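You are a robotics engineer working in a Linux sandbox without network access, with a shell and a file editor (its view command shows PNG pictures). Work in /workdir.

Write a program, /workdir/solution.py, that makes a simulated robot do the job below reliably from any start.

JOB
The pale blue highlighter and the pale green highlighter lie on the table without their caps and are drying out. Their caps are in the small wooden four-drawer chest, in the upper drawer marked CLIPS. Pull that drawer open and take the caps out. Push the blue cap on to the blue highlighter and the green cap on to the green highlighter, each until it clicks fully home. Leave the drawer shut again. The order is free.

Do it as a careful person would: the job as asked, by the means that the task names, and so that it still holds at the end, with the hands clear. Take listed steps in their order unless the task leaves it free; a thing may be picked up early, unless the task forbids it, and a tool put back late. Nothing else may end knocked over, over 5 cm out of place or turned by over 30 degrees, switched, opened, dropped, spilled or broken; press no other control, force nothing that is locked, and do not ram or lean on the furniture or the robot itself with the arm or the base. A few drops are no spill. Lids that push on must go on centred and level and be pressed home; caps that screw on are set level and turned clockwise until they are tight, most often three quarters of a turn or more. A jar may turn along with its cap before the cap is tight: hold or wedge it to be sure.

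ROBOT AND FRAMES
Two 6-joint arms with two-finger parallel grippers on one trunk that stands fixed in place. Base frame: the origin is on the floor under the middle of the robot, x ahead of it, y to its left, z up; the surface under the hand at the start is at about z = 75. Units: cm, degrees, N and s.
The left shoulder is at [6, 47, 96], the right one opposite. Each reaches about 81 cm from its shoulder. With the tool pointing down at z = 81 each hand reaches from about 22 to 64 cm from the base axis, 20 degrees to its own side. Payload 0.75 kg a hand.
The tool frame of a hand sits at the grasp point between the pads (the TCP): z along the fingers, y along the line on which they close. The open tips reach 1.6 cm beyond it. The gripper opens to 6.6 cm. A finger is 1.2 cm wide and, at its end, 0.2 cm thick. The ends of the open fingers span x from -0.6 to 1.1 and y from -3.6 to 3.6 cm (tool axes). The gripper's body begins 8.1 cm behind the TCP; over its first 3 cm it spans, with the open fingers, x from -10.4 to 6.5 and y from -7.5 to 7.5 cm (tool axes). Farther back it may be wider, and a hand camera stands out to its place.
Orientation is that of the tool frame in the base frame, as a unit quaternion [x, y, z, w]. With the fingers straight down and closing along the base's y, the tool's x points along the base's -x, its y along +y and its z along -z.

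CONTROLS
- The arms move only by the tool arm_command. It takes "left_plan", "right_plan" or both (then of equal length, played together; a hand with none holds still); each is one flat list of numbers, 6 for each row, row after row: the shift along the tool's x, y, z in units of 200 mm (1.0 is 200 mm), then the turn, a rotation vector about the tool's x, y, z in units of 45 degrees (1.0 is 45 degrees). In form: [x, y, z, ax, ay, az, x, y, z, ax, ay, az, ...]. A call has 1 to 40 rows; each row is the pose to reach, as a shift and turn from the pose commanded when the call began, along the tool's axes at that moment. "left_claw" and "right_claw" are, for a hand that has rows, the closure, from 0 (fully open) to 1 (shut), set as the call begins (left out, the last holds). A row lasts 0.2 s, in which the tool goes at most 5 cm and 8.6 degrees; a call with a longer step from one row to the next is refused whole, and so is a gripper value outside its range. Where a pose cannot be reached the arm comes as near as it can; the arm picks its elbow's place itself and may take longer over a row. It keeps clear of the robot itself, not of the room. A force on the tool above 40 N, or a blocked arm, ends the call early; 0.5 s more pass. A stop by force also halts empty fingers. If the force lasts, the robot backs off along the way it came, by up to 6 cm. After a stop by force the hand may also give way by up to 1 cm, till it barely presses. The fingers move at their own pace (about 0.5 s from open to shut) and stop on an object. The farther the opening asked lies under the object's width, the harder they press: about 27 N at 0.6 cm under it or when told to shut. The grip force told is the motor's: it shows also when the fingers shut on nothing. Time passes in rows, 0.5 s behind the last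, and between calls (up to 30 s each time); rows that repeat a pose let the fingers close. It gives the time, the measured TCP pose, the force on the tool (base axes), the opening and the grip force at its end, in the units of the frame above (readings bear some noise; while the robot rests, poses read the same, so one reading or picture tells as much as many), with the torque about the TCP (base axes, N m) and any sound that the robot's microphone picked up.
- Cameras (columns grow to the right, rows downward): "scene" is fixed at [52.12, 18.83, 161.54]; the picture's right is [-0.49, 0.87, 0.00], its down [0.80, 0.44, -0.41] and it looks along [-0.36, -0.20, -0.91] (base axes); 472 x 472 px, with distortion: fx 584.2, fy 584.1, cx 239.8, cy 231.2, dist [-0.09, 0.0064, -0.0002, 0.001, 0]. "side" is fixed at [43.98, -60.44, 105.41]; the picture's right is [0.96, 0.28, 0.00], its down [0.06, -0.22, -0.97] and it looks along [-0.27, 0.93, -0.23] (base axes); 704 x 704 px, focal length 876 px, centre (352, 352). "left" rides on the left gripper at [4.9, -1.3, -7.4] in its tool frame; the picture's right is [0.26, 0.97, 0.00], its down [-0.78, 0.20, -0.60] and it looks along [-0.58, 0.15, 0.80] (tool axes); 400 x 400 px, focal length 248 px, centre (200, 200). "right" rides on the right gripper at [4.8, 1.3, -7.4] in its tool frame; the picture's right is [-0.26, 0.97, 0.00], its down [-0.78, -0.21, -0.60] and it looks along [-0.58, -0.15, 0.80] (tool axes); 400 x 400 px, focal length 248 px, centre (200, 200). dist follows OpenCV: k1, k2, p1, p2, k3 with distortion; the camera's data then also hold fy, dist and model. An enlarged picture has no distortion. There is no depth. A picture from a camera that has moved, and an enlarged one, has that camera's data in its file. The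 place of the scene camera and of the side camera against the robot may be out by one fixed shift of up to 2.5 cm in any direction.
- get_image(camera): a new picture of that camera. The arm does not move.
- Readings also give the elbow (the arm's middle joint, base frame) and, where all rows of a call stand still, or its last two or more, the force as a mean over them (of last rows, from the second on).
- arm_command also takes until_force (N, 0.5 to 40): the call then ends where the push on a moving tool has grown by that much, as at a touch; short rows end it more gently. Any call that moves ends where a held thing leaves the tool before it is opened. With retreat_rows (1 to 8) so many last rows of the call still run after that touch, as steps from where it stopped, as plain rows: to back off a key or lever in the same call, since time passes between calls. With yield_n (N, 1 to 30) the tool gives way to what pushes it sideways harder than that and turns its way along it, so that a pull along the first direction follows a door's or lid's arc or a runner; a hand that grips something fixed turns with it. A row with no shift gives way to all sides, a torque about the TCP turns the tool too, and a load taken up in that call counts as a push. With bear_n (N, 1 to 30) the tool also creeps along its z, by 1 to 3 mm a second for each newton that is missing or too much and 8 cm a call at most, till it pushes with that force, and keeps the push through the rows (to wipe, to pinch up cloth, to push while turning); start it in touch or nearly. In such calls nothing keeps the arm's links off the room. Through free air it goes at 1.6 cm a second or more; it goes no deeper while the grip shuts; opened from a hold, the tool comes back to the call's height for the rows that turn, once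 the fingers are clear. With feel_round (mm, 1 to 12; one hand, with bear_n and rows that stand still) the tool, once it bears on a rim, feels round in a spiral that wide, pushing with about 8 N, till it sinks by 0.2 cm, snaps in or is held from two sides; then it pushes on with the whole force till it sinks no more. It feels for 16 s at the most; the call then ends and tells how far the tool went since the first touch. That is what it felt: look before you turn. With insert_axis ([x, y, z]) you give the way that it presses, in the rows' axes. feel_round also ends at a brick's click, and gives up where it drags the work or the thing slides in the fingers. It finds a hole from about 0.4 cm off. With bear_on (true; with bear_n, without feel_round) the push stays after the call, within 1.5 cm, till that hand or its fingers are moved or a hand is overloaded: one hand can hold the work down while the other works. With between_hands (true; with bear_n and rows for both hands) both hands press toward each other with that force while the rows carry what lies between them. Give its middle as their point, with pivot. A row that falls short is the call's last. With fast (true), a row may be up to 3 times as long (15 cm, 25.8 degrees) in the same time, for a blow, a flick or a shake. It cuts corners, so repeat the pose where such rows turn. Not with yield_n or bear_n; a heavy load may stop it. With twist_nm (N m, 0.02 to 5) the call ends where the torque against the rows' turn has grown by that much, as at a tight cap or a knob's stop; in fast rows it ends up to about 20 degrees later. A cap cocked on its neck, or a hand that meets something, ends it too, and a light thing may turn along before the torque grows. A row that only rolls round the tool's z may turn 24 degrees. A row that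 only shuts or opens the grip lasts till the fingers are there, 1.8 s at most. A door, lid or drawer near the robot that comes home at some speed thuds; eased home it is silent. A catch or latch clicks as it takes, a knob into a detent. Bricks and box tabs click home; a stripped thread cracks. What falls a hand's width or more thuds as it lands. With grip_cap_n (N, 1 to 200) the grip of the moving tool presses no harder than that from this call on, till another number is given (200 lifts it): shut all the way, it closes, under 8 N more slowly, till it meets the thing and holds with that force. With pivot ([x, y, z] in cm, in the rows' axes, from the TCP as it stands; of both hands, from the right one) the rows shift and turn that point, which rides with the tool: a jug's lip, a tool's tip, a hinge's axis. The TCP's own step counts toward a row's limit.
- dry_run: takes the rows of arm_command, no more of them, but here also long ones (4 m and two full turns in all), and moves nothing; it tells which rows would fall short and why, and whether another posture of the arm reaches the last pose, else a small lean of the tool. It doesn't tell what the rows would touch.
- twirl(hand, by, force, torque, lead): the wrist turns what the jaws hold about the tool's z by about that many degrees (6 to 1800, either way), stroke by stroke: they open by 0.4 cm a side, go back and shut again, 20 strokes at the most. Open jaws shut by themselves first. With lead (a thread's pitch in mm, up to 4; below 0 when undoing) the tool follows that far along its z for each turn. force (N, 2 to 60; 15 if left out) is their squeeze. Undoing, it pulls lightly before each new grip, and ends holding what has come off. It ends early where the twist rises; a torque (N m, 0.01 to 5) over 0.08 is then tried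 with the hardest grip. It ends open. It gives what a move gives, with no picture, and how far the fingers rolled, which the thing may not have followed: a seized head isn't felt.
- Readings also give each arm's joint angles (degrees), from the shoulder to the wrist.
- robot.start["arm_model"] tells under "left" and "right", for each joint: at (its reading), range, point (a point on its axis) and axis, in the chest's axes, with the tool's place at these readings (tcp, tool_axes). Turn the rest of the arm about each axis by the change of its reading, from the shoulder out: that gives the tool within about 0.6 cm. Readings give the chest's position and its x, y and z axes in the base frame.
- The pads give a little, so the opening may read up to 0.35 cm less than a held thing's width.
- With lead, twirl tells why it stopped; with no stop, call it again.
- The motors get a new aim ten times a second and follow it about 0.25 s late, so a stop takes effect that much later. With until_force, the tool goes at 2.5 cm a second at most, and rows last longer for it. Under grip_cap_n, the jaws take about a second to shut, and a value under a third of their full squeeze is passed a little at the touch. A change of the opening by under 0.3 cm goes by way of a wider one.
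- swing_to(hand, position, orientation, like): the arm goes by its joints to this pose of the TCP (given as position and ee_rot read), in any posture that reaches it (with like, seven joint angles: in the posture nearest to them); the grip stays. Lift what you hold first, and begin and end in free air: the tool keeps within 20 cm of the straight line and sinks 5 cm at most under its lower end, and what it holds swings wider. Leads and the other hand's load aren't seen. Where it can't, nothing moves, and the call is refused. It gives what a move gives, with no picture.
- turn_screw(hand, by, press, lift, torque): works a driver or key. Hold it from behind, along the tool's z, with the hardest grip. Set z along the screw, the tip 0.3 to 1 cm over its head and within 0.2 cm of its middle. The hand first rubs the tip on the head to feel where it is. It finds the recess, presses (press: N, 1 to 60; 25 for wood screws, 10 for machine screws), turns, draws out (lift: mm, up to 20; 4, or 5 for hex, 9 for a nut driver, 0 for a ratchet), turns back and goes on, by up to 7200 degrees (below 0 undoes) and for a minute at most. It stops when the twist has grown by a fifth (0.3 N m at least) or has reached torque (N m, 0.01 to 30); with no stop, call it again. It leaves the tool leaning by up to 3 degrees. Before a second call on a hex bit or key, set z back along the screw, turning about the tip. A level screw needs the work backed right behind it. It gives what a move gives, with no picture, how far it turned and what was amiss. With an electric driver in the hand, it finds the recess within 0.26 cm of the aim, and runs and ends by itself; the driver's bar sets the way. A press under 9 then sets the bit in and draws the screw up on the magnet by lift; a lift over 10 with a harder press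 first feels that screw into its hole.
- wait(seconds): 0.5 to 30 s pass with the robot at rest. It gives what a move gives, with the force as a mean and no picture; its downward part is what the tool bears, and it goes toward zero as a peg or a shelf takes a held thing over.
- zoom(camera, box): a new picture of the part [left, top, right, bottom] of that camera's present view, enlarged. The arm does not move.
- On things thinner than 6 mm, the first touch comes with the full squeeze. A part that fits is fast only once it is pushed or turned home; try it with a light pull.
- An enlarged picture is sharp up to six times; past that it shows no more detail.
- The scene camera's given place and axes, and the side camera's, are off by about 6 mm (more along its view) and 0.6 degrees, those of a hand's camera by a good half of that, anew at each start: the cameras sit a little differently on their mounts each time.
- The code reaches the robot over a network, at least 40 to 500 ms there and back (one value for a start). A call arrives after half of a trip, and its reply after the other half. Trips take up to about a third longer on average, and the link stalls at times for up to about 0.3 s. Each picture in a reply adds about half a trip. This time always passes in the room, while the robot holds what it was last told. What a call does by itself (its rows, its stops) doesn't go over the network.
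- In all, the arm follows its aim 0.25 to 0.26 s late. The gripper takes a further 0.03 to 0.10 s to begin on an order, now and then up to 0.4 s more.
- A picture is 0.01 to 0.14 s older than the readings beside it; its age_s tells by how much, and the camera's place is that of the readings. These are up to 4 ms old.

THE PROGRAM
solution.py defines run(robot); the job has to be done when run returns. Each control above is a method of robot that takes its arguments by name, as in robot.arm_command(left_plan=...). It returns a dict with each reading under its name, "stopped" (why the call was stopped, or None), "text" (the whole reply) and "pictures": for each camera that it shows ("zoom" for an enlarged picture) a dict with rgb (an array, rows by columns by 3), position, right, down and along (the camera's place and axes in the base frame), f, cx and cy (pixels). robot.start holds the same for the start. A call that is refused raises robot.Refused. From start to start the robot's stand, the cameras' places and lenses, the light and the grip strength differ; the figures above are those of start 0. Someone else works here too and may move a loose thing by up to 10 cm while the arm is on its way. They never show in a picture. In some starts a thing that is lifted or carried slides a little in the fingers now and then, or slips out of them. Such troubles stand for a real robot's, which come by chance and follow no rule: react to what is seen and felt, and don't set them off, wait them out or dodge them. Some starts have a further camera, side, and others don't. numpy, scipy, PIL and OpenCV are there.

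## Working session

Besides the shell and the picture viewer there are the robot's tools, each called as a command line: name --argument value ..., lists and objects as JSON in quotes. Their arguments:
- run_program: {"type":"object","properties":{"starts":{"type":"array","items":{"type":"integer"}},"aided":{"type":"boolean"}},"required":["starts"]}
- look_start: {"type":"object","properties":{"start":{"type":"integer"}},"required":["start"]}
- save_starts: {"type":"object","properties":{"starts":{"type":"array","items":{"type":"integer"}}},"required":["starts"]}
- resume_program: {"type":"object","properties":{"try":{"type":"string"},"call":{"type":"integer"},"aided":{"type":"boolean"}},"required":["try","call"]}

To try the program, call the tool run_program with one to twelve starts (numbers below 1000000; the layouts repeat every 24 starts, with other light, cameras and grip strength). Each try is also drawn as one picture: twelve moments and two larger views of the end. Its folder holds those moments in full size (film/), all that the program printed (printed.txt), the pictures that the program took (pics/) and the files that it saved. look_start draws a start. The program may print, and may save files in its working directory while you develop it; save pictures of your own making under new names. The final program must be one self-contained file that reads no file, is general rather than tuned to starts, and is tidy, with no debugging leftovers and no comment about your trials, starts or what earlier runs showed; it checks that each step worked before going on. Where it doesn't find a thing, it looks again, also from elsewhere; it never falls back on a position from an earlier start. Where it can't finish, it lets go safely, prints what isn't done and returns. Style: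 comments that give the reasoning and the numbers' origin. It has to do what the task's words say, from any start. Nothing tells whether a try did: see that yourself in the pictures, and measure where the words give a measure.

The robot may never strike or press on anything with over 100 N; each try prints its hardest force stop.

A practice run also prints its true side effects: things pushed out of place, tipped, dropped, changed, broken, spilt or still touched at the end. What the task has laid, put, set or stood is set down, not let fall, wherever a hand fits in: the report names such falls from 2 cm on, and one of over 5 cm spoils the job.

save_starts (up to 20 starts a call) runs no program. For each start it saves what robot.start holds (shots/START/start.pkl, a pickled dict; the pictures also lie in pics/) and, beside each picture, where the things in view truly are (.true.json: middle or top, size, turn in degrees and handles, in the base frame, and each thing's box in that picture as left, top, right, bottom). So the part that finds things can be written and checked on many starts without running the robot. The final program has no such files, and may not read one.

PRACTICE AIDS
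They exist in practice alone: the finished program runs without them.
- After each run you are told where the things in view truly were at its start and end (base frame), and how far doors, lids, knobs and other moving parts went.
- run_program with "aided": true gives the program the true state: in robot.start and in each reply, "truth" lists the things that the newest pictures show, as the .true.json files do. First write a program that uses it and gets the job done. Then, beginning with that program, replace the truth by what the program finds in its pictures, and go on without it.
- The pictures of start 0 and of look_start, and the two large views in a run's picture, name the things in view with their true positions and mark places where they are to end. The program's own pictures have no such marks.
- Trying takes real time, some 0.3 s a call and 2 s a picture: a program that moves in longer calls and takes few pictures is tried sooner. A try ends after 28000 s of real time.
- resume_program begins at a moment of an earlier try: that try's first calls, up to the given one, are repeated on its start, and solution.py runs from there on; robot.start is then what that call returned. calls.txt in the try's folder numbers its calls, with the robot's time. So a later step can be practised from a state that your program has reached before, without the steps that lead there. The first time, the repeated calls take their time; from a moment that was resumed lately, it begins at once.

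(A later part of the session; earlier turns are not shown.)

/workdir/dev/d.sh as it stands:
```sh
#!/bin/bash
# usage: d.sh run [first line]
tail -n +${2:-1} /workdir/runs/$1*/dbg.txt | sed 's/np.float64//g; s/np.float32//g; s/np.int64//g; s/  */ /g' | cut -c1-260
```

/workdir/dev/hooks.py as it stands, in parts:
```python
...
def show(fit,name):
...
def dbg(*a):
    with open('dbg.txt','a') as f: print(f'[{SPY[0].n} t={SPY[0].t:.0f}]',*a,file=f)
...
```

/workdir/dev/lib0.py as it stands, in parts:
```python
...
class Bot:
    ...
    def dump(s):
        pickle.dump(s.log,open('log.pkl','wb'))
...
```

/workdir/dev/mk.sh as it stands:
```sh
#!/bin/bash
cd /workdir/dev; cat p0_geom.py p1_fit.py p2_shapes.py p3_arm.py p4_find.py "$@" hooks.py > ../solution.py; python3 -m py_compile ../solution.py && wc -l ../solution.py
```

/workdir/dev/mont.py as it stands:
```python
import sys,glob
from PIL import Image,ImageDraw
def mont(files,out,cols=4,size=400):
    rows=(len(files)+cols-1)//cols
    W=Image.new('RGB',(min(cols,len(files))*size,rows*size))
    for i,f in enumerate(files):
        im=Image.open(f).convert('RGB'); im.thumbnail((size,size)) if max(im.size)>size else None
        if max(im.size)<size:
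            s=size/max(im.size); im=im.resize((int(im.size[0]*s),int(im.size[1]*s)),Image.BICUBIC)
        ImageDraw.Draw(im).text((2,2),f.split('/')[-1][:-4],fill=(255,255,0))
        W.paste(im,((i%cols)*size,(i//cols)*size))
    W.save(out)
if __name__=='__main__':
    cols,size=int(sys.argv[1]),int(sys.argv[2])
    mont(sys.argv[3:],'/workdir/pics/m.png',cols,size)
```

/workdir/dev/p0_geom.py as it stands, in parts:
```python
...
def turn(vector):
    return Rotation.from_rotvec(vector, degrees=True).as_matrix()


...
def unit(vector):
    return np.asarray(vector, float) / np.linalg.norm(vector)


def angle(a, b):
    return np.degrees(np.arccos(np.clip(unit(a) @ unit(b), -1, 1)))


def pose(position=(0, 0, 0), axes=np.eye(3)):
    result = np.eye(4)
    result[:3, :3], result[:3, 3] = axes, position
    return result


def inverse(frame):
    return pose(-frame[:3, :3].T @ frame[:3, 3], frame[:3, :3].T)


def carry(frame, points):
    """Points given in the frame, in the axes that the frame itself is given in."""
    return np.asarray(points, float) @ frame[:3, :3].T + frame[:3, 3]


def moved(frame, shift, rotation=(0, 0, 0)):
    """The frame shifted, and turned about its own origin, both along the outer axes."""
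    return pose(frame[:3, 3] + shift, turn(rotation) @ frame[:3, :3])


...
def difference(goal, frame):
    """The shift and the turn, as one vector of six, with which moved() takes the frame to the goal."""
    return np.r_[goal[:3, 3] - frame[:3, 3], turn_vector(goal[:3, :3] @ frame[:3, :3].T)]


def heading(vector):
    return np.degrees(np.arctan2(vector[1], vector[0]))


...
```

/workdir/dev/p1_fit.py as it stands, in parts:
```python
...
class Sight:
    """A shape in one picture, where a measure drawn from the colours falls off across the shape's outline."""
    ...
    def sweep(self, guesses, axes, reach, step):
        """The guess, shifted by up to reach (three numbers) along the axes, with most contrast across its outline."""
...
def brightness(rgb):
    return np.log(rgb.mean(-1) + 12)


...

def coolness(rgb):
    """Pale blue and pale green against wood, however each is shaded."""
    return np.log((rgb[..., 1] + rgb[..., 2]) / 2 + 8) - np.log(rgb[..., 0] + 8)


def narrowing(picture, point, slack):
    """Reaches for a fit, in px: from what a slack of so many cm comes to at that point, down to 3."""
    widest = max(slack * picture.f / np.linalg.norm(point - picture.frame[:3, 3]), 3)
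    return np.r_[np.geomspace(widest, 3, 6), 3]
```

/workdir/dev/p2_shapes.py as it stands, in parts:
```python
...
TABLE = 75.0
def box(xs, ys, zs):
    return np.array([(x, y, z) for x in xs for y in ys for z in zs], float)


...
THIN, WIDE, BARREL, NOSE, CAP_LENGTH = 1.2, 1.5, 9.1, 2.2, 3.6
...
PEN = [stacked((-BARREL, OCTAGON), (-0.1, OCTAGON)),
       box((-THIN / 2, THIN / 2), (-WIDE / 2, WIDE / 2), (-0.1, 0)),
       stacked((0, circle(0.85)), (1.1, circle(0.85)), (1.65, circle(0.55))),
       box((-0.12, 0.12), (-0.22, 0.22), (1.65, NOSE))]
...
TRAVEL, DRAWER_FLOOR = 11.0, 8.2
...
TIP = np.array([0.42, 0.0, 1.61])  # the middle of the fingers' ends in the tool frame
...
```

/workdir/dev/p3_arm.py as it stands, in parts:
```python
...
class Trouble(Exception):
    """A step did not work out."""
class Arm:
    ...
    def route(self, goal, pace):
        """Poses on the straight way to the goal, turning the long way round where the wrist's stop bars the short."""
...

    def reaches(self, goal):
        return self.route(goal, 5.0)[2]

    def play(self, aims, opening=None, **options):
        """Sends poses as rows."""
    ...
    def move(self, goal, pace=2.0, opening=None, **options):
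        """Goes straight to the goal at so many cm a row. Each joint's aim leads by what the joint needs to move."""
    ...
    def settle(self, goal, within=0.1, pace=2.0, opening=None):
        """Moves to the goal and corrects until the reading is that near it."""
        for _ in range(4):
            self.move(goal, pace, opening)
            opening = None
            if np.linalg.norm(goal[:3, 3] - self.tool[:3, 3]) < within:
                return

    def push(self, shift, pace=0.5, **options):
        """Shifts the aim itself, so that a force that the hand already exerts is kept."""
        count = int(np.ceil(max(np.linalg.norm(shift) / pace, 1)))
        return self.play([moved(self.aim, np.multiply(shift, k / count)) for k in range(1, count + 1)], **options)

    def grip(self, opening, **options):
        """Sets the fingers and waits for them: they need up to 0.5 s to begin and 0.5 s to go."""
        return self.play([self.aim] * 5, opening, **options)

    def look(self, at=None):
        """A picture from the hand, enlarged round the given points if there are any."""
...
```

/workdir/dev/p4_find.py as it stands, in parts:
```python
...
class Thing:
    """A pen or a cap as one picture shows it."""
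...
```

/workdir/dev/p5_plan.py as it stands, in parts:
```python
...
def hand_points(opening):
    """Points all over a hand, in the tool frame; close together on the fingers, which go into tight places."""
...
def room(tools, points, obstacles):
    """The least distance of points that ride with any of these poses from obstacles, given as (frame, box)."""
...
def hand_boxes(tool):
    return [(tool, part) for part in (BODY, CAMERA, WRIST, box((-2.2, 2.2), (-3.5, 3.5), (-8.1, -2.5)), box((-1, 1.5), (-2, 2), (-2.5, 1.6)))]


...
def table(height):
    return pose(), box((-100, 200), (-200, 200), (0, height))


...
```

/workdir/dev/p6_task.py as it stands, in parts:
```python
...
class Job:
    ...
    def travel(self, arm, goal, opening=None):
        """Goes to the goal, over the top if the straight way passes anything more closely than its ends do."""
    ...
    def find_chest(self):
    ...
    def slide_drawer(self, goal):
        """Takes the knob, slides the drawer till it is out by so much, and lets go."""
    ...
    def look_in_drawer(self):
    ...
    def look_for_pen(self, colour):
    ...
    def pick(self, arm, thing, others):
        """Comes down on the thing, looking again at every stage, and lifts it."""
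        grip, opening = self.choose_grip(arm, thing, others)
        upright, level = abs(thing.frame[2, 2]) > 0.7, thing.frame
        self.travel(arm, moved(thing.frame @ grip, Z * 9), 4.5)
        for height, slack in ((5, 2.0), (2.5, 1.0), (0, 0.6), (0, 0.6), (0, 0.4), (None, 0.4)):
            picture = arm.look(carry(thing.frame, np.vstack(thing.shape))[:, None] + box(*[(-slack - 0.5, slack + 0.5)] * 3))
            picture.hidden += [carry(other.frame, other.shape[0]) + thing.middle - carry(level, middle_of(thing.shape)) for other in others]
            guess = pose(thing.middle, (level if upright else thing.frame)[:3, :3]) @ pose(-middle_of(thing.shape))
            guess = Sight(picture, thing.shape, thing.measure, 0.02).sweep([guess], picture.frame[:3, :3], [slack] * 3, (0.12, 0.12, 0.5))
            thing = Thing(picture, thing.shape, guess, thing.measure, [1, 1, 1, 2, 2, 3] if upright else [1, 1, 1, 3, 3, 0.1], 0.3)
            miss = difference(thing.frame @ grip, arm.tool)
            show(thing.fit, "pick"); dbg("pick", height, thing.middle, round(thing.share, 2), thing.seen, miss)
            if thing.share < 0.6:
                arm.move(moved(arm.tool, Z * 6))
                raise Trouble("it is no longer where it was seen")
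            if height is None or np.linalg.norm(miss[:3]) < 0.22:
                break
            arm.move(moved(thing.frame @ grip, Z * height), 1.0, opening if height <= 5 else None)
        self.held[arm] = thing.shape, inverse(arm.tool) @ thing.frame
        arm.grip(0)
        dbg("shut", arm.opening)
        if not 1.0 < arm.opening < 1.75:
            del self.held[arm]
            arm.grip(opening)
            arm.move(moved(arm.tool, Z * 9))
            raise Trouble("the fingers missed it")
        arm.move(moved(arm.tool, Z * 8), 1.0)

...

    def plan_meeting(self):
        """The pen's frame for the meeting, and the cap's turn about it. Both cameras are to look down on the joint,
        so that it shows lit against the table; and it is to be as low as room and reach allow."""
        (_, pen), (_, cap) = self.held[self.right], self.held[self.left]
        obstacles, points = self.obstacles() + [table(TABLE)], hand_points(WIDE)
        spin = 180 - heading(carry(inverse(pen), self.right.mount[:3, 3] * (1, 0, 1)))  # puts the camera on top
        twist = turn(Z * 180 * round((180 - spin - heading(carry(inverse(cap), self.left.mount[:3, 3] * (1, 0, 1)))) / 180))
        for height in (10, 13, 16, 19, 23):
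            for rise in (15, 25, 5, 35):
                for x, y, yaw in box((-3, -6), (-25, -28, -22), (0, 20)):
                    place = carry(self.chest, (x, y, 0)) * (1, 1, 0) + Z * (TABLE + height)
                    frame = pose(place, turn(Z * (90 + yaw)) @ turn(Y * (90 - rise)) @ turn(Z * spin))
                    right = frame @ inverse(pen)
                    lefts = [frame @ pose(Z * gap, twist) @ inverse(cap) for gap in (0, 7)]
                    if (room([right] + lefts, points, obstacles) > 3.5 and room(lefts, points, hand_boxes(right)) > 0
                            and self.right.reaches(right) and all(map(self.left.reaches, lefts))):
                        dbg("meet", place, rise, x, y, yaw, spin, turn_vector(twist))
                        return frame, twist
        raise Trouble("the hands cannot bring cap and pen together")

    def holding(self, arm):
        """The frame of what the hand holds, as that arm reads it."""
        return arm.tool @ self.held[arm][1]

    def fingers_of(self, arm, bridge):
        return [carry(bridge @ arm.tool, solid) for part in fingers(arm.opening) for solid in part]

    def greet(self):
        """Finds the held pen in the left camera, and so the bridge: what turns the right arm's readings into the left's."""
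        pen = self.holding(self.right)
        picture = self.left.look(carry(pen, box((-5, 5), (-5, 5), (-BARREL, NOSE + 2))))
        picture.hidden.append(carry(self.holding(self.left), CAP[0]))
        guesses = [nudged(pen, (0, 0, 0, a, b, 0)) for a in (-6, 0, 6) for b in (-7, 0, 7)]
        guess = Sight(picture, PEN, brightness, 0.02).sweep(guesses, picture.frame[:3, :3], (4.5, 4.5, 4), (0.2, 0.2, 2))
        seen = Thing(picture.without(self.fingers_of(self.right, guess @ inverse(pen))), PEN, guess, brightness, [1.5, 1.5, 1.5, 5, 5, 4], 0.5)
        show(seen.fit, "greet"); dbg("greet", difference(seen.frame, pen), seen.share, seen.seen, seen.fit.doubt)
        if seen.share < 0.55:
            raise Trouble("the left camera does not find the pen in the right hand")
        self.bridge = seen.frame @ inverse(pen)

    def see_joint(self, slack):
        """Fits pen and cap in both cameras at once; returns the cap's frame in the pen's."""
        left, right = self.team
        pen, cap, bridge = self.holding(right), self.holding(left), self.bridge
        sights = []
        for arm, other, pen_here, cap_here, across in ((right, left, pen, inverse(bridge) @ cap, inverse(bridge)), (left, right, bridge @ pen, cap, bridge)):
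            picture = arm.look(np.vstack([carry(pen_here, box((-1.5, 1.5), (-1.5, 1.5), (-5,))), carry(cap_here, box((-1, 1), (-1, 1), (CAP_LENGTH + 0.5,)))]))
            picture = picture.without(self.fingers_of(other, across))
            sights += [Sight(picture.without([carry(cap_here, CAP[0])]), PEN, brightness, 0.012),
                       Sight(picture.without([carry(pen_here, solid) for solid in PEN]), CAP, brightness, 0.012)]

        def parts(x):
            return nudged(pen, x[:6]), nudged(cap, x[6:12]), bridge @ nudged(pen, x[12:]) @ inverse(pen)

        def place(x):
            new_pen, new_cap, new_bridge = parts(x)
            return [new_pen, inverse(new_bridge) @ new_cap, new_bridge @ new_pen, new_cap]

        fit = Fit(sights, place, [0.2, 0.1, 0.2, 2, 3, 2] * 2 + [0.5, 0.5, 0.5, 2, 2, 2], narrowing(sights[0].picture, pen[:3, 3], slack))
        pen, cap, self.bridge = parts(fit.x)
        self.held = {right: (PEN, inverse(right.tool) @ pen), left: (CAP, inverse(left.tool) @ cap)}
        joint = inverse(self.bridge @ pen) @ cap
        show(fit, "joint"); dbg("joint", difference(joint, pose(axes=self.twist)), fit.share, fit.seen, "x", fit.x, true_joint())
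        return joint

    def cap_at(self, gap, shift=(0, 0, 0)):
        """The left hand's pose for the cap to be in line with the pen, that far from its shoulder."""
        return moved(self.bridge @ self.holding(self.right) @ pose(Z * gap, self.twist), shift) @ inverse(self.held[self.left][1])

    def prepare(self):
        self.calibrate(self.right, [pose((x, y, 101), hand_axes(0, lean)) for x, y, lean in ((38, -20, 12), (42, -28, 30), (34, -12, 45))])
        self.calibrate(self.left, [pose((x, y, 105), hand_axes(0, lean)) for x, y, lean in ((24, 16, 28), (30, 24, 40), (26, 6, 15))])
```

```bash
cd /workdir/dev; python3 - <<'E'
import re
s=open('p1_fit.py').read()
s=s.replace('''


def coolness(rgb):''','''

def coolness(rgb):''').replace('\n\n\n\n','\n\n\n')
s=s.replace('''def narrowing(''','''def paleness(rgb):
    """Pens and caps against the dark table as well as against wood and floor tiles."""
    return brightness(rgb) + 1.5 * coolness(rgb)


def narrowing(''')
s=s.replace('''8)
def coolness''','''8)


def coolness''').replace('''8)

def coolness''','''8)


def coolness''')
open('p1_fit.py','w').write(s)

s=open('p5_plan.py').read()
s+='''

def squared(frame):
    """A thing's frame in the tool's, once the shut pads have centred it and turned its flats parallel to them."""
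    across = frame[:3, np.abs(frame[1, :2]).argmax()]
    across = across * np.sign(across[1])
    middle = carry(frame, Z * carry(inverse(frame), TIP)[2])
    return pose(middle * (1, 0, 1), turn(unit(np.cross(across, Y) + 1e-9) * angle(across, Y))) @ pose(-middle) @ frame
'''
open('p5_plan.py','w').write(s)

s=open('p6_task.py').read()
s=s.replace("self.held[arm] = thing.shape, inverse(arm.tool) @ thing.frame","self.held[arm] = thing.shape, squared(inverse(arm.tool) @ thing.frame)")
a=s.index("    def plan_meeting"); b=s.index("    def holding")
s=s[:a]+'''    def plan_meeting(self, others):
        """The pen's frame for the meeting, and the cap's turn about it. Both cameras are to look down on the joint,
        so that it shows lit and with no other pen behind it; and it is to be as low as room and reach allow."""
        (_, pen), (_, cap) = self.held[self.right], self.held[self.left]
        obstacles, points = self.obstacles() + [table(TABLE)], hand_points(WIDE)
        spin = 180 - heading(carry(inverse(pen), self.right.mount[:3, 3] * (1, 0, 1)))  # puts the camera on top
        twist = turn(Z * 180 * round((180 - spin - heading(carry(inverse(cap), self.left.mount[:3, 3] * (1, 0, 1)))) / 180))
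        options = []
        for x, y, height in box((-1, -4, -7, -10), (-22, -25, -28, -31), (11, 13, 15, 17, 20, 23)):
            place = carry(self.chest, (x, y, 0)) * (1, 1, 0) + Z * (TABLE + height)
            for yaw, rise in box((-10, 0, 10), (15, 25, 35), (0,))[:, :2]:
                frame = pose(place, turn(Z * (90 + yaw)) @ turn(Y * (90 - rise)) @ turn(Z * spin))
                tools = [frame @ inverse(pen)] + [frame @ pose(Z * gap, twist) @ inverse(cap) for gap in (2, 6)]
                apart = 5.0
                for arm, tool in zip((self.right, self.left), tools):
                    view = place - carry(tool, arm.mount[:3, 3])
                    behind = place + view * height / max(-view[2], 1)
                    apart = min([apart] + [room([pose()], [behind], [(other.frame, np.vstack(other.shape))]) for other in others])
                options.append((height - 2 * apart + 0.3 * abs(x + 4) + 0.05 * (abs(yaw) + abs(rise - 20)), frame, tools, (x, y, height, yaw, rise, apart)))
        for _, frame, (right, *lefts), what in sorted(options, key=lambda option: option[0]):
            if (room(lefts + [right], points, obstacles) > 2.5 and room(lefts, points, hand_boxes(right)) > 0
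                    and self.right.reaches(right) and all(self.left.reaches(left, 40) for left in lefts)):
                dbg("meet", np.array(what))
                return frame, twist
        raise Trouble("the hands cannot bring cap and pen together")

'''+s[b:]
a=s.index("    def fingers_of")
s=s[:a]+'''    def see_held(self, arm):
        """Finds how the thing sits in the fingers now: it may have slid or pivoted between the pads."""
        shape, frame = self.held[arm]
        picture = arm.look(carry(self.holding(arm), box((-2, 2), (-1.5, 1.5), (-4, CAP_LENGTH + 1))))
        guesses = [picture.tool @ pose(TIP, turn(Y * pitch)) @ pose(-TIP) @ frame for pitch in range(-18, 19, 6)]
        guess = Sight(picture, shape, paleness, 0.015).sweep(guesses, picture.tool[:3, :3], (1.3, 0, 1.3), (0.1, 0.1, 0.1))
        thing = Thing(picture, shape, guess, paleness, [0.3, 0.08, 0.3, 1.5, 5, 1.5], 0.2)
        show(thing.fit, "held"); dbg("held", difference(inverse(picture.tool) @ thing.frame, frame), thing.share, thing.seen, thing.fit.doubt)
        self.held[arm] = shape, inverse(picture.tool) @ thing.frame

'''+s[a:]
s=s.replace("Sight(picture, PEN, brightness, 0.02)","Sight(picture, PEN, paleness, 0.02)").replace("PEN, guess, brightness, [1.5","PEN, guess, paleness, [1.5").replace("PEN, brightness, 0.012","PEN, paleness, 0.015").replace("CAP, brightness, 0.012","CAP, paleness, 0.015")
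open('p6_task.py','w').write(s)

s=open('p3_arm.py').read()
s=s.replace('''    def reaches(self, goal):
        return self.route(goal, 5.0)[2]''','''    def reaches(self, goal, bend=0):
        """Whether the arm gets there, and with its elbow still bent by so many degrees."""
        _, states, within = self.route(goal, 5.0)
        return within and states[-1][0][2] > bend''')
open('p3_arm.py','w').write(s)
E
cat > e9.py <<'E'


def run(robot):
    j=Job(robot); L,R=j.team
    j.prepare(); j.find_chest(); j.slide_drawer(TRAVEL)
    caps=j.look_in_drawer()
    j.pick(L,caps['blue'],[caps['green']])
    for k in range(3):
        try: pen,others=j.look_for_pen('blue'); j.pick(R,pen,others); break
        except Trouble as e: dbg(e)
    t=time.process_time(); F,j.twist=j.plan_meeting(others); j.bridge=pose(); dbg('plan',time.process_time()-t)
    j.travel(R,F@inverse(j.held[R][1])); j.travel(L,j.cap_at(7,Z*2)); dbg(L.joints,R.joints,difference(j.cap_at(7,Z*2),L.tool))
    j.see_held(L); j.see_held(R)
    j.greet()
    for gap,slack in ((4.5,.6),(3.3,.4),(2.7,.3),(2.7,.2)):
        L.settle(j.cap_at(gap),.07,.6); dbg(gap,difference(j.cap_at(gap),L.tool)); j.see_joint(slack)
    robot.get_image(camera='side')
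    pickle.dump((j.held[L][1],j.held[R][1],L.mount,R.mount,j.chest,j.out,j.bridge,j.twist,L.aim,R.aim,L.sag,R.sag),open('state.pkl','wb'))
    for gap,slack in ((1.8,.3),(1.1,.3)):
        L.move(j.cap_at(gap),.3); dbg(gap,difference(j.cap_at(gap),L.tool)); j.see_joint(slack)
    l0,r0=L.tool,R.tool; ax=j.holding(L)[:3,2]; A=(j.bridge@j.holding(R))[:3,:3]; f0,g0=L.force,R.force
    for k in range(10):
        r=L.push(-ax*.4,.2); L.play([L.aim]*2)
        dbg('push',k,'L',(L.tool-l0)[:3,3]@A,'R',(R.tool-r0)[:3,3]@A,'F',(L.force-f0)@A,(R.force-g0)@A,L.opening,R.opening); j.see_joint(.3)
    dbg(r['text'])
    L.grip(3); j.see_joint(.3); L.move(L.tool@pose(-Z*6)); R.look(); L.look(); robot.get_image(camera='side')
E
./mk.sh p5_plan.py p6_task.py e9.py; grep -n "def coolness" -B5 p1_fit.py
```

```text
1110 ../solution.py
168-def woodness(rgb):
169-    """Red less blue, against the brightness round about: a ratio pixel by pixel would shift blurred edges."""
170-    return (rgb[..., 0] - rgb[..., 2]) / cv2.GaussianBlur(rgb[..., 0] + rgb[..., 2] + 20, (0, 0), 8)
171-
172-
173:def coolness(rgb):
```

run_program --starts '[2]' --aided true

```text
start 2: the program ran to its end; ended at 108 s after 74 calls; force stops 0; side effects: highlighter blue/cap is still touched; picture: runs/015_start2/film.png
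truly, at the start (base frame, cm): clips drawer middle [49.7, 10.7, 85.0], slid to 0.03 (shut 0.0, open 11.0); highlighter middle [38.0, -9.3, 75.6], turned -90.0 degrees; highlighter middle [48.0, -9.3, 75.6], turned -90.0 degrees; dial middle [51.0, 22.2, 94.8], turned to 0.0 degrees (shut 0.0, open 355.0); timer middle [51.0, 22.2, 91.7], turned -90.0 degrees; trinket dish middle [51.0, 11.8, 91.2], turned -90.0 degrees; tapes drawer middle [49.7, 22.9, 85.0], slid to 0.04 (shut 0.0, open 11.0); desk chest middle [51.0, 16.7, 82.5], turned -90.0 degrees; erasers drawer middle [49.8, 22.8, 77.8], slid to 0.0 (shut 0.0, open 11.0); badges drawer middle [49.8, 10.6, 77.8], slid to 0.0 (shut 0.0, open 11.0); zebra bookmark middle [63.3, -12.1, 76.5], turned -90.0 degrees; wrapped craft mat middle [63.1, -23.9, 75.1], turned -91.0 degrees; bird bookmark middle [65.2, -6.5, 76.5], turned -90.0 degrees; glitter pen middle [66.8, -19.2, 75.6], turned 180.0 degrees; wrapped notebook middle [67.4, -10.1, 75.8], turned -90.0 degrees; bear sticky note pack middle [62.6, -33.0, 75.2], turned -90.0 degrees
truly, at the end (base frame, cm): clips drawer middle [38.7, 10.9, 85.0], slid to 10.99 (shut 0.0, open 11.0); highlighter middle [38.0, -9.3, 75.6], turned -90.0 degrees; highlighter middle [48.0, -9.3, 75.6], turned -90.0 degrees; highlighter cap middle [40.0, 10.6, 94.1], turned -85.0 degrees; highlighter cap middle [39.8, 6.7, 85.0], turned -91.0 degrees; trinket dish middle [50.8, 11.8, 91.2], turned -91.0 degrees; dial middle [51.0, 22.3, 94.8], turned to 0.0 degrees (shut 0.0, open 355.0); timer middle [51.0, 22.3, 91.7], turned -91.0 degrees; desk chest middle [50.9, 16.8, 82.5], turned -91.0 degrees; tapes drawer middle [49.8, 22.9, 85.0], slid to 0.04 (shut 0.0, open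 11.0); badges drawer middle [49.7, 10.7, 77.8], slid to 0.0 (shut 0.0, open 11.0); erasers drawer middle [49.8, 22.9, 77.8], slid to 0.0 (shut 0.0, open 11.0); zebra bookmark middle [63.3, -12.1, 76.5], turned -90.0 degrees; bird bookmark middle [65.2, -6.5, 76.5], turned -90.0 degrees; wrapped notebook middle [67.4, -10.1, 75.8], turned -90.0 degrees; wrapped craft mat middle [63.1, -23.9, 75.1], turned -91.0 degrees
truly, parts that move: clips drawer slides from 0 (shut) to 110 (open) mm: 0.3 at the start, 0.3 to 110 on the way, 109.9 at the end; dial turns from 0 (shut) to 355 (open) degrees: 0 at the start, 0 to 0 on the way, 0 at the end; tapes drawer slides from 0 (shut) to 110 (open) mm: 0.4 at the start, 0.4 to 0.4 on the way, 0.4 at the end; erasers drawer slides from 0 (shut) to 110 (open) mm: 0 at the start, 0 to 0 on the way, 0 at the end; badges drawer slides from 0 (shut) to 110 (open) mm: 0 at the start, 0 to 0 on the way, 0 at the end
CRASH KeyError(<<run_path>.Arm object at 0x7efd8ce80cd0>)
```

```bash
cd /workdir; dev/d.sh 015 10; ls runs/015*/dbg | tail -12
```

```text
[42 t=57] cap [ 7.54 -4.15 10.09] [-0.02 -0.03 1. ] 1.0 -0.26
[42 t=57] grip (0, 20, -18) 3.4 0.62
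[45 t=61] pick 5 [40.03 11.11 84.46] 1.0 93 [-0.1 -0.17 -9.33 0.9 0.22 0.87]
[47 t=64] pick 2.5 [39.98 10.94 84.56] 0.99 104 [-0.23 -0.28 -4.89 0.14 0.36 -0.6 ]
[49 t=66] pick 0 [39.95 10.85 84.58] 0.97 133 [ 0.11 0.01 -2.43 -0.47 -0.04 -0.57]
[51 t=68] pick 0 [39.91 10.75 84.6 ] 0.77 118 [-0.16 -0.1 -0.07 -0.56 -0.3 -0.01]
[52 t=70] shut 1.36
[56 t=78] table True [47.12 -7.69 76.06] [ 0.09 1. -0. ] 0.98 53 -0.17
[56 t=78] table True [36.64 -6.94 75.97] [0.05 1. 0.01] 0.96 50 0.07
[56 t=78] grip (180, 60, 0) 3.4 1.16
[59 t=84] pick 5 [37.7 -7.43 74.43] 0.33 112 [ 1.07 -0.57 -10.66 -0.87 -0.16 -1.99]
[60 t=86] it is no longer where it was seen
[63 t=89] table True [47.06 -7.62 76.25] [0.09 1. 0. ] 0.98 54 -0.17
[63 t=89] table True [36.56 -6.95 75.89] [0.05 1. 0.01] 0.96 49 0.06
[63 t=89] grip (180, 60, 0) 3.4 1.17
[66 t=95] pick 5 [37.93 -7.07 76.43] 0.59 123 [ 1.38 -0.25 -8.6 -0.32 0.36 -4.62]
[67 t=97] it is no longer where it was seen
[70 t=100] table True [47.09 -7.68 76.09] [ 0.09 1. -0. ] 0.98 53 -0.17
[70 t=100] table True [36.59 -6.94 75.94] [0.05 1. 0.01] 0.96 50 0.07
[70 t=100] grip (180, 60, 0) 3.4 1.17
[73 t=106] pick 5 [37.8 -6.79 74.59] 0.31 115 [ 1.22 0.08 -10.39 -0.44 0.36 -1.63]
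[74 t=108] it is no longer where it was seen
[74 t=108] Traceback (most recent call last):
 File "solution.py", line 1107, in run
 try: _run(SPY[0])
 ~~~~^^^^^^^^
 File "solution.py", line 1031, in run
 t=time.process_time(); F,j.twist=j.plan_meeting(others); j.bridge=pose(); dbg('plan',time.process_time()-t)
 ~~~~~~~~~~~~~~^^^^^^^^
 File "solution.py", line 936, in plan_meeting
 (_, pen), (_, cap) = self.held[self.right], self.held[self.left]
 ~~~~~~~~~^^^^^^^^^^^^
KeyError: <<run_path>.Arm object at 0x7efd8ce80cd0>

034_pick.jpg
035_pick.jpg
036_pick.jpg
037_pen.jpg
038_pen.jpg
039_pick.jpg
040_pen.jpg
041_pen.jpg
042_pick.jpg
043_pen.jpg
044_pen.jpg
045_pick.jpg
```

```bash
cd /workdir; python3 dev/mont.py 4 400 runs/015*/dbg/03[789]*.jpg runs/015*/dbg/042*.jpg runs/014*/dbg/04[3457]*.jpg
```

```text
(no output)
```

View /workdir/pics/m.png

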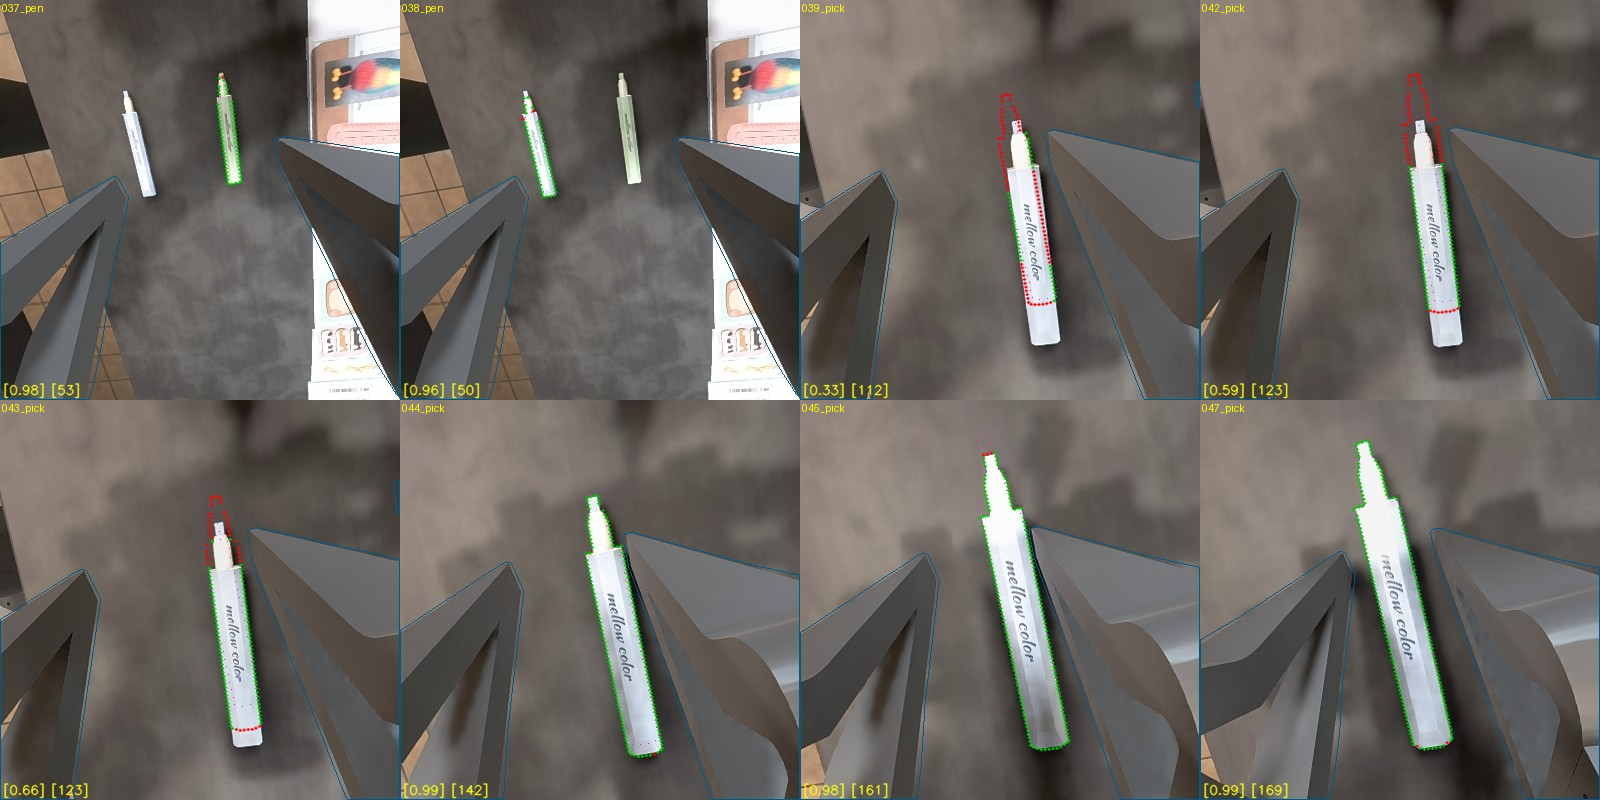

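```bash
cd /workdir/dev; python3 - <<'E'
s=open('p6_task.py').read()
s=s.replace("for height, slack in ((5, 2.0), (2.5, 1.0),","for height, slack in ((5, 4.0 if thing.shape is PEN else 2.0), (2.5, 1.2),")
s=s.replace('''            guess = Sight(picture, thing.shape, thing.measure, 0.02).sweep([guess], picture.frame[:3, :3], [slack] * 3, (0.12, 0.12, 0.5))
''','''            guesses = [moved(guess, 0, Z * yaw) for yaw in (-slack, 0, slack)]
            step = max(0.12, slack / 20)
            guess = Sight(picture, thing.shape, thing.measure, 0.02).sweep(guesses, picture.frame[:3, :3], (slack, slack, min(slack, 1.5)), (step, step, 0.5))
''')
s=s.replace("if thing.share < 0.6:","if thing.share < (0.8 if thing.shape is PEN else 0.6):")
open('p6_task.py','w').write(s)
E
./mk.sh p5_plan.py p6_task.py e9.py
```

```text
1112 ../solution.py
```

run_program --starts '[2]' --aided true

```text
start 2: the program ran to its end; ended at 173 s after 148 calls; force stops 0; side effects: highlighter blue/cap tipped; highlighter blue was pushed out of place; highlighter blue is still touched; picture: runs/016_start2/film.png
truly, at the start (base frame, cm): clips drawer middle [49.7, 10.7, 85.0], slid to 0.03 (shut 0.0, open 11.0); highlighter middle [38.0, -9.3, 75.6], turned -90.0 degrees; highlighter middle [48.0, -9.3, 75.6], turned -90.0 degrees; dial middle [51.0, 22.2, 94.8], turned to 0.0 degrees (shut 0.0, open 355.0); timer middle [51.0, 22.2, 91.7], turned -90.0 degrees; trinket dish middle [51.0, 11.8, 91.2], turned -90.0 degrees; tapes drawer middle [49.7, 22.9, 85.0], slid to 0.04 (shut 0.0, open 11.0); desk chest middle [51.0, 16.7, 82.5], turned -90.0 degrees; erasers drawer middle [49.8, 22.8, 77.8], slid to 0.0 (shut 0.0, open 11.0); badges drawer middle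 [49.8, 10.6, 77.8], slid to 0.0 (shut 0.0, open 11.0); zebra bookmark middle [63.3, -12.1, 76.5], turned -90.0 degrees; wrapped craft mat middle [63.1, -23.9, 75.1], turned -91.0 degrees; bird bookmark middle [65.2, -6.5, 76.5], turned -90.0 degrees; glitter pen middle [66.8, -19.2, 75.6], turned 180.0 degrees; wrapped notebook middle [67.4, -10.1, 75.8], turned -90.0 degrees; bear sticky note pack middle [62.6, -33.0, 75.2], turned -90.0 degrees
truly, at the end (base frame, cm): clips drawer middle [38.7, 10.8, 85.0], slid to 11.0 (shut 0.0, open 11.0); highlighter middle [36.0, -8.0, 83.1], turned -71.0 degrees; highlighter middle [48.2, -9.4, 75.6], turned -93.0 degrees; highlighter cap middle [39.9, 6.6, 85.0], turned -90.0 degrees; highlighter cap middle [46.2, -4.4, 75.6], turned 32.0 degrees; trinket dish middle [50.9, 11.8, 91.2], turned -90.0 degrees; badges drawer middle [49.7, 10.7, 77.8], slid to 0.0 (shut 0.0, open 11.0); desk chest middle [50.9, 16.8, 82.5], turned -90.0 degrees; timer middle [51.0, 22.3, 91.7], turned -90.0 degrees; dial middle [51.0, 22.3, 94.8], turned to 0.0 degrees (shut 0.0, open 355.0); tapes drawer middle [49.8, 22.9, 85.0], slid to 0.04 (shut 0.0, open 11.0); zebra bookmark middle [63.3, -12.1, 76.5], turned -90.0 degrees; bird bookmark middle [65.2, -6.5, 76.5], turned -90.0 degrees; erasers drawer middle [49.8, 22.9, 77.8], slid to 0.0 (shut 0.0, open 11.0); wrapped notebook middle [67.4, -10.1, 75.8], turned -90.0 degrees; wrapped craft mat middle [63.1, -23.9, 75.1], turned -91.0 degrees
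truly, parts that move: clips drawer slides from 0 (shut) to 110 (open) mm: 0.3 at the start, 0.2 to 110 on the way, 110 at the end; dial turns from 0 (shut) to 355 (open) degrees: 0 at the start, 0 to 0 on the way, 0 at the end; tapes drawer slides from 0 (shut) to 110 (open) mm: 0.4 at the start, 0.4 to 0.4 on the way, 0.4 at the end; erasers drawer slides from 0 (shut) to 110 (open) mm: 0 at the start, 0 to 0 on the way, 0 at the end; badges drawer slides from 0 (shut) to 110 (open) mm: 0 at the start, 0 to 0 on the way, 0 at the end
```

```bash
cd /workdir; dev/d.sh 016 17; ls runs/016*/dbg | tail -3
```

```text
[54 t=76] table True [47.15 -7.68 76.17] [ 0.09 1. -0. ] 0.98 55 -0.17
[54 t=76] table True [36.58 -6.97 75.85] [0.05 1. 0. ] 0.92 52 0.07
[54 t=76] grip (180, 60, 0) 3.4 1.16
[57 t=82] pick 5 [37.7 -9.05 76.19] 1.0 85 [ 1.28 -2.1 -8.6 1.01 -0.18 -4.61]
[59 t=85] pick 2.5 [38.41 -9.59 76.31] 1.0 140 [ 0.75 -0.65 -4.9 1.77 0.05 -0.75]
[61 t=87] pick 0 [38.82 -9.91 76.34] 0.99 159 [ 0.46 -0.27 -2.35 -0. 0.03 -0.25]
[63 t=88] pick 0 [ 39.02 -10.12 76.28] 0.99 160 [ 0.03 -0.27 -0.26 -0.52 0.42 -0.1 ]
[65 t=90] pick 0 [ 39.02 -10.07 76.26] 0.99 167 [-0.03 -0.07 -0.14 -0.26 0.15 -0.08]
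[66 t=92] shut 1.36
[67 t=95] meet [ -7. -22. 13. 10. 35. 5.]
[67 t=95] plan 0.6310510269999998
[71 t=108] [ 49.5 14.1 97.8 27.4 39.4 132.5] [ 33.7 32.1 106.6 90.2 56.7 46.2] [0.02 0.19 0.03 0.35 0.16 0.19]
[72 t=108] held [ -0.04 -0.01 -0.57 0.35 -13.5 -0.09] 0.8166666666666667 60 [0.11 0.02 0.15 0.42 1.42 1.26]
[73 t=108] held [ 0.15 -0.05 0.43 0.68 11.29 -0.54] 0.7843137254901961 102 [0.18 0.04 0.02 0.4 1.58 1.43]
[74 t=108] greet [-2.87 0.72 -1.21 -1.12 -0.5 1.19] 0.9090909090909091 44 [0.2 0.11 0.63 1.37 2.41 3.06]
[76 t=114] 4.5 [ 0.01 0. -0.01 -0.42 -0.14 -0.19]
[78 t=114] joint [ 0.17 -0.3 4.89 1.09 -1.15 -0.07] [0.69 0. 0.67 0.83] [107 0 55 69] x [ 0.03 0.13 -0.17 -0.18 0.45 0.39 -0.04 -0.03 -0. -0.25 0.02 0.06 -0.21 0.12 -0.22 -0.77 0.24 -0.1 ] TRUE [-2.48 -0.6 6.13] -70/57 104/60
[82 t=120] 3.3 [-0.01 0.03 -0.04 -0.35 0.1 -0.17]
[84 t=120] joint [ 0.16 0.01 3.16 0.19 1.41 -0.16] [0.73 0.37 0.65 0.86] [106 43 55 64] x [ 0.05 -0. 0.04 0.05 -0.45 0.2 -0.03 -0.03 -0.02 0.08 -0.87 -0.08 -0.18 -0.02 0.09 -0.56 -0.4 -0.13] TRUE [-2.31 -0.16 4.56] -70/57 104/60
[86 t=123] 2.7 [ 0.03 0.01 0.03 0. -0.32 0.16]
[88 t=123] joint [-0.2 -0.06 3.11 1.02 0.37 -0.17] [0.67 0.5 0.59 0.87] [107 30 59 60] x [ 0.18 0.02 -0.02 0.21 0.58 0.54 0.06 0.01 0. -0.05 -0.1 0.2 0. 0.04 -0.41 -0.83 -0.93 -0.06] TRUE [-2.41 0.01 4.09] -70/57 104/59
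[92 t=128] 2.7 [ 0.1 -0.13 0.26 -0.37 -0.39 -0.02]
[94 t=128] joint [ 0.33 -0.01 2.69 1.41 -1.67 0.07] [0.69 0.65 0.58 0.84] [104 37 64 61] x [-0.01 0.01 -0.05 -0.19 0.84 0.04 -0.05 -0.03 0.02 -0.16 0.3 -0.08 0. 0.06 -0. -0.85 0.07 0.02] TRUE [-1.74 0.08 3.71] -70/57 105/58
[96 t=131] 1.8 [ 0.03 -0.36 -0.16 -0.1 -0.2 -0.44]
[98 t=131] joint [ 0.21 -0.05 2.08 -0.09 -1.6 -1.16] [0.76 0.52 0.72 0.86] [94 33 58 59] x [ 0.01 -0.01 0.02 0.01 0.49 0.9 0.01 0.03 0.02 0.15 0.46 -0.04 -0.13 -0.07 0.08 -0.27 0.48 0.65] TRUE [-1.65 0.02 3.2 ] -70/57 104/60
[99 t=134] 1.1 [ 0.34 -0.73 -0.53 -0.74 0.26 0.07]
[101 t=134] joint [ 0.17 0.05 2.04 -0.31 -0.62 -1.45] [0.72 0.59 0.72 0.88] [89 29 60 57] x [-0.03 -0.04 -0.01 0.03 -0.32 0.65 0.08 0.01 -0.01 -0.01 -0.2 0.03 -0.03 0.09 -0. 0.03 0.5 0.44] TRUE [-1.78 0.21 3.08] -71/58 105/61
[103 t=137] push 0 L [-0.05 -0.08 -0.39] R [ 0.01 -0.1 -0.39] F [ 1.59 -1.25 2.72] [-0.49 1.76 -2.26] 1.36 1.36
[105 t=137] joint [ 0.08 0.03 2.06 -0.14 -0.64 -1.46] [0.71 0.62 0.57 0.81] [91 29 58 58] x [-0.02 -0.01 0.03 0.02 -0.51 0.23 -0.02 0.02 0.04 0. 0.08 0.04 0.05 0.08 -0.01 -0.66 0.17 0. ] TRUE [-1.78 0.21 3.08] -71/58 105/61
[107 t=140] push 1 L [-0.11 -0.14 -0.68] R [ 0.01 -0.18 -0.72] F [ 1.4 -0.95 6.17] [-2.68 2.16 -4.89] 1.36 1.36
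[109 t=140] joint [ 0.06 0.08 2.05 -0.39 -1.07 -2.29] [0.72 0.37 0.7 0.84] [94 30 56 58] x [-0.08 0.03 0.03 0.07 -0.64 0.32 -0.01 -0.02 0.03 -0.16 0.43 -0.07 0.05 -0.01 0.05 -0.02 0.45 0.39] TRUE [-1.78 0.21 3.08] -71/58 105/61
[111 t=144] push 2 L [-0.12 -0.2 -1.07] R [-0.02 -0.22 -1.09] F [ 2.48 -0.14 7.64] [-1.7 0.86 -6.93] 1.36 1.36
[113 t=144] joint [ 0.16 0.13 1.85 -0.66 -0.53 -2.81] [0.72 0.43 0.67 0.83] [93 35 54 58] x [-0.06 -0.02 -0.02 0.04 -0.63 0.29 0.01 -0. -0.03 0.07 -0.5 -0.05 -0.03 -0.01 0.17 -0.05 0.16 0.36] TRUE [-2.03 0.24 3.02] -71/59 105/61
[115 t=147] push 3 L [-0.15 -0.26 -1.38] R [-0.03 -0.3 -1.37] F [1.43 0.8 9.02] [-1.79 2.07 -8.92] 1.36 1.36
[117 t=147] joint [ 0.11 0.16 1.9 -0.87 -0.69 -3.09] [0.76 0.47 0.65 0.88] [91 30 55 56] x [-0.07 0.03 -0.03 -0.16 -0.23 0.22 0.01 0.01 -0.01 0.05 0.1 -0.1 0.08 0.01 -0.06 0.04 0.23 0.19] TRUE [-1.94 0.24 2.97] -71/59 105/61
[119 t=150] push 4 L [-0.19 -0.32 -1.72] R [-0.05 -0.35 -1.72] F [ 3.75 -0.38 12.22] [ -3.63 2.49 -11.47] 1.36 1.36
[121 t=150] joint [ 0.06 0.16 1.94 -1. -0.89 -2.46] [0.75 0.5 0.67 0.84] [91 30 52 57] x [-0.04 -0.02 0.03 -0.12 -0.17 -0.72 -0.01 -0. -0.02 0.01 -0.16 -0.12 0.07 0.04 -0.08 -0.1 0.28 -0.17] TRUE [-1.89 0.21 3.05] -71/59 105/61
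[123 t=154] push 5 L [-0.25 -0.41 -2.07] R [-0.1 -0.42 -2.14] F [ -9.85 -5.66 -20.31] [6.07 0.42 6.65] 1.36 1.36
[125 t=154] joint [-0.01 0.13 2.02 -1.16 -0.7 -2.39] [0.81 0.73 0.67 0.84] [93 33 51 58] x [-0.05 -0.03 -0.01 0.01 -0.54 -0.25 -0.05 -0.01 -0.01 0.25 -0.53 -0.3 0.13 0.1 0.01 -0.34 0.53 -0.07] TRUE [-2.09 0.21 3.07] -71/60 105/61
[127 t=157] push 6 L [-0.3 -0.42 -2.07] R [-0.13 -0.46 -2.15] F [ -3.88 -1.59 -10.33] [5.79 2.59 6.53] 1.36 1.36
[129 t=157] joint [ 0.01 0.15 2.02 -1.56 1.6 -2.4 ] [0.74 0.8 0.73 0.82] [94 35 48 57] x [-0.06 0. -0. 0.39 -1.98 -0.16 0.01 0.01 -0.04 -0.14 -0.41 -0.17 0.07 0.01 -0.05 0.21 0.2 0.05] TRUE [-1.98 0.21 3.1 ] -71/59 105/61
[131 t=160] push 7 L [-0.48 -0.52 -2.23] R [-0.27 -0.6 -2.33] F [-0.11 -0.11 -4.96] [4.92 1.79 4.86] 1.36 1.36
[133 t=160] joint [-0.07 0.21 2.04 -1.63 1.38 -2.48] [0.74 0.78 0.77 0.84] [93 36 44 58] x [ 0. 0.03 0.01 0.09 -0.57 0.14 0.04 -0. -0.02 0.04 0.11 0.05 -0.02 -0. -0.04 -0.14 0.88 0.14] TRUE [-2.1 0.24 3.05] -71/59 105/62
[135 t=163] push 8 L [-0.59 -0.59 -2.57] R [-0.42 -0.71 -2.63] F [-0.06 0.67 -1.52] [2.38 2.28 2.14] 1.36 1.36
[137 t=163] joint [-0.03 0.24 2.05 -1.71 1.03 -2.18] [0.75 0.74 0.7 0.86] [93 35 46 58] x [ 0.04 0.01 -0.03 0.12 -0.68 0.12 -0.05 0.02 -0.02 -0.2 0.06 0.23 0. 0. -0.06 -0.16 0.79 0. ] TRUE [-2.11 0.41 2.98] -72/60 105/62
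[139 t=166] push 9 L [-0.61 -0.7 -2.87] R [-0.51 -0.77 -2.9 ] F [-0.3 -0.38 0.55] [ 1.31 1.49 -0.33] 1.36 1.36
[141 t=166] joint [ 0.02 0.26 1.98 -2.07 1.71 -2.56] [0.72 0.82 0.67 0.84] [94 40 55 57] x [ 0.01 -0.06 -0.04 0.13 -0.78 0.13 0.01 -0.04 -0.04 0.12 -0.71 0.06 0.01 0.09 0.04 0.04 0.56 0.38] TRUE [-1.99 0.29 2.99] -72/60 105/62
[141 t=166] time: 165.2
left_position: [33.89, -2.19, 87.3]
left_ee_rot: [0.745, -0.567, 0.291, 0.196]
left_contact_force: [-10.5, 20.0, 8.4]
left_ft_torque: [0.18, 0.29, -0.1]
left_opening: 1.36
left_grasp_force: 30.9
left_joint angles: [57.2, 27.9, 0.0, 97.6, 33.4, 16.9, 133.7]
left_elbow: [16.4, 30.81, 119.71]
right_position: [38.74, -9.28, 85.36]
right_ee_rot: [0.561, 0.645, 0.338, -0.393]
right_contact_force: [1.7, -8.6, -1.2]
right_ft_torque: [0.26, 0.23, 0.35]
right_opening: 1.36
right_grasp_force: 31.6
right_joint angles: [29.8, 33.6, 0.0, 106.9, 87.1, 55.8, 46.0]
right_elbow: [24.69, -36.29, 117.7]
left joints allow a turn about the tool's z of: [310.0, -40.0]
chest position: [-0.01, -0.01, 95.99]
chest axes: [[1.0, 0.0, 0.0], [0.0, 1.0, 0.0], [0.0, 0.0, 1.0]]
[142 t=169] TEXT ['heard: thud']
[142 t=169] SOUND heard thud
[144 t=169] joint [-0.25 -0.02 1.21 0.45 3.75 -3.39] [0.85 0.13 0.62 0.08] [ 75 77 48 101] x [-0.03 0.03 0.02 0.08 -1.1 0.12 -0. 0. 0. -1.92 -0.48 0.01 -0.02 -0.01 -0.1 -0.43 -0.15 0.06] 
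112_joint.jpg
113_joint.jpg
114_joint.jpg
```

```bash
cd /workdir; ls runs/016*/dbg | sed -n 42,75p | tr '\n' ' '; cd runs/016*/; ls pics | grep -v json | tail -48 | tr '\n' ' '; cd /workdir; python3 dev/mont.py 4 450 runs/016*/dbg/04[456]*.jpg runs/016*/dbg/06[3456]*.jpg $(ls runs/016*/pics/*side.png | sed -n 2p)
```

```text
042_pick.jpg 043_pick.jpg 044_held.jpg 045_held.jpg 046_greet.jpg 047_joint.jpg 048_joint.jpg 049_joint.jpg 050_joint.jpg 051_joint.jpg 052_joint.jpg 053_joint.jpg 054_joint.jpg 055_joint.jpg 056_joint.jpg 057_joint.jpg 058_joint.jpg 059_joint.jpg 060_joint.jpg 061_joint.jpg 062_joint.jpg 063_joint.jpg 064_joint.jpg 065_joint.jpg 066_joint.jpg 067_joint.jpg 068_joint.jpg 069_joint.jpg 070_joint.jpg 071_joint.jpg 072_joint.jpg 073_joint.jpg 074_joint.jpg 075_joint.jpg 060_zoom.png 066_right.png 070_zoom.png 072_zoom.png 075_zoom.png 077_zoom.png 079_zoom.png 089_zoom.png 090_zoom.png 091_zoom.png 095_zoom.png 096_zoom.png 102_zoom.png 103_zoom.png 106_zoom.png 107_zoom.png 113_zoom.png 114_zoom.png 115_side.png 117_zoom.png 119_zoom.png 121_zoom.png 122_zoom.png 125_zoom.png 126_zoom.png 130_zoom.png 131_zoom.png 134_zoom.png 135_zoom.png 139_zoom.png 140_zoom.png 143_zoom.png 144_zoom.png 147_zoom.png 148_zoom.png 152_zoom.png 153_zoom.png 156_zoom.png 157_zoom.png 160_zoom.png 161_zoom.png 165_zoom.png 166_zoom.png 168_zoom.png 169_zoom.png 171_right.png 172_left.png 173_side.png 
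```

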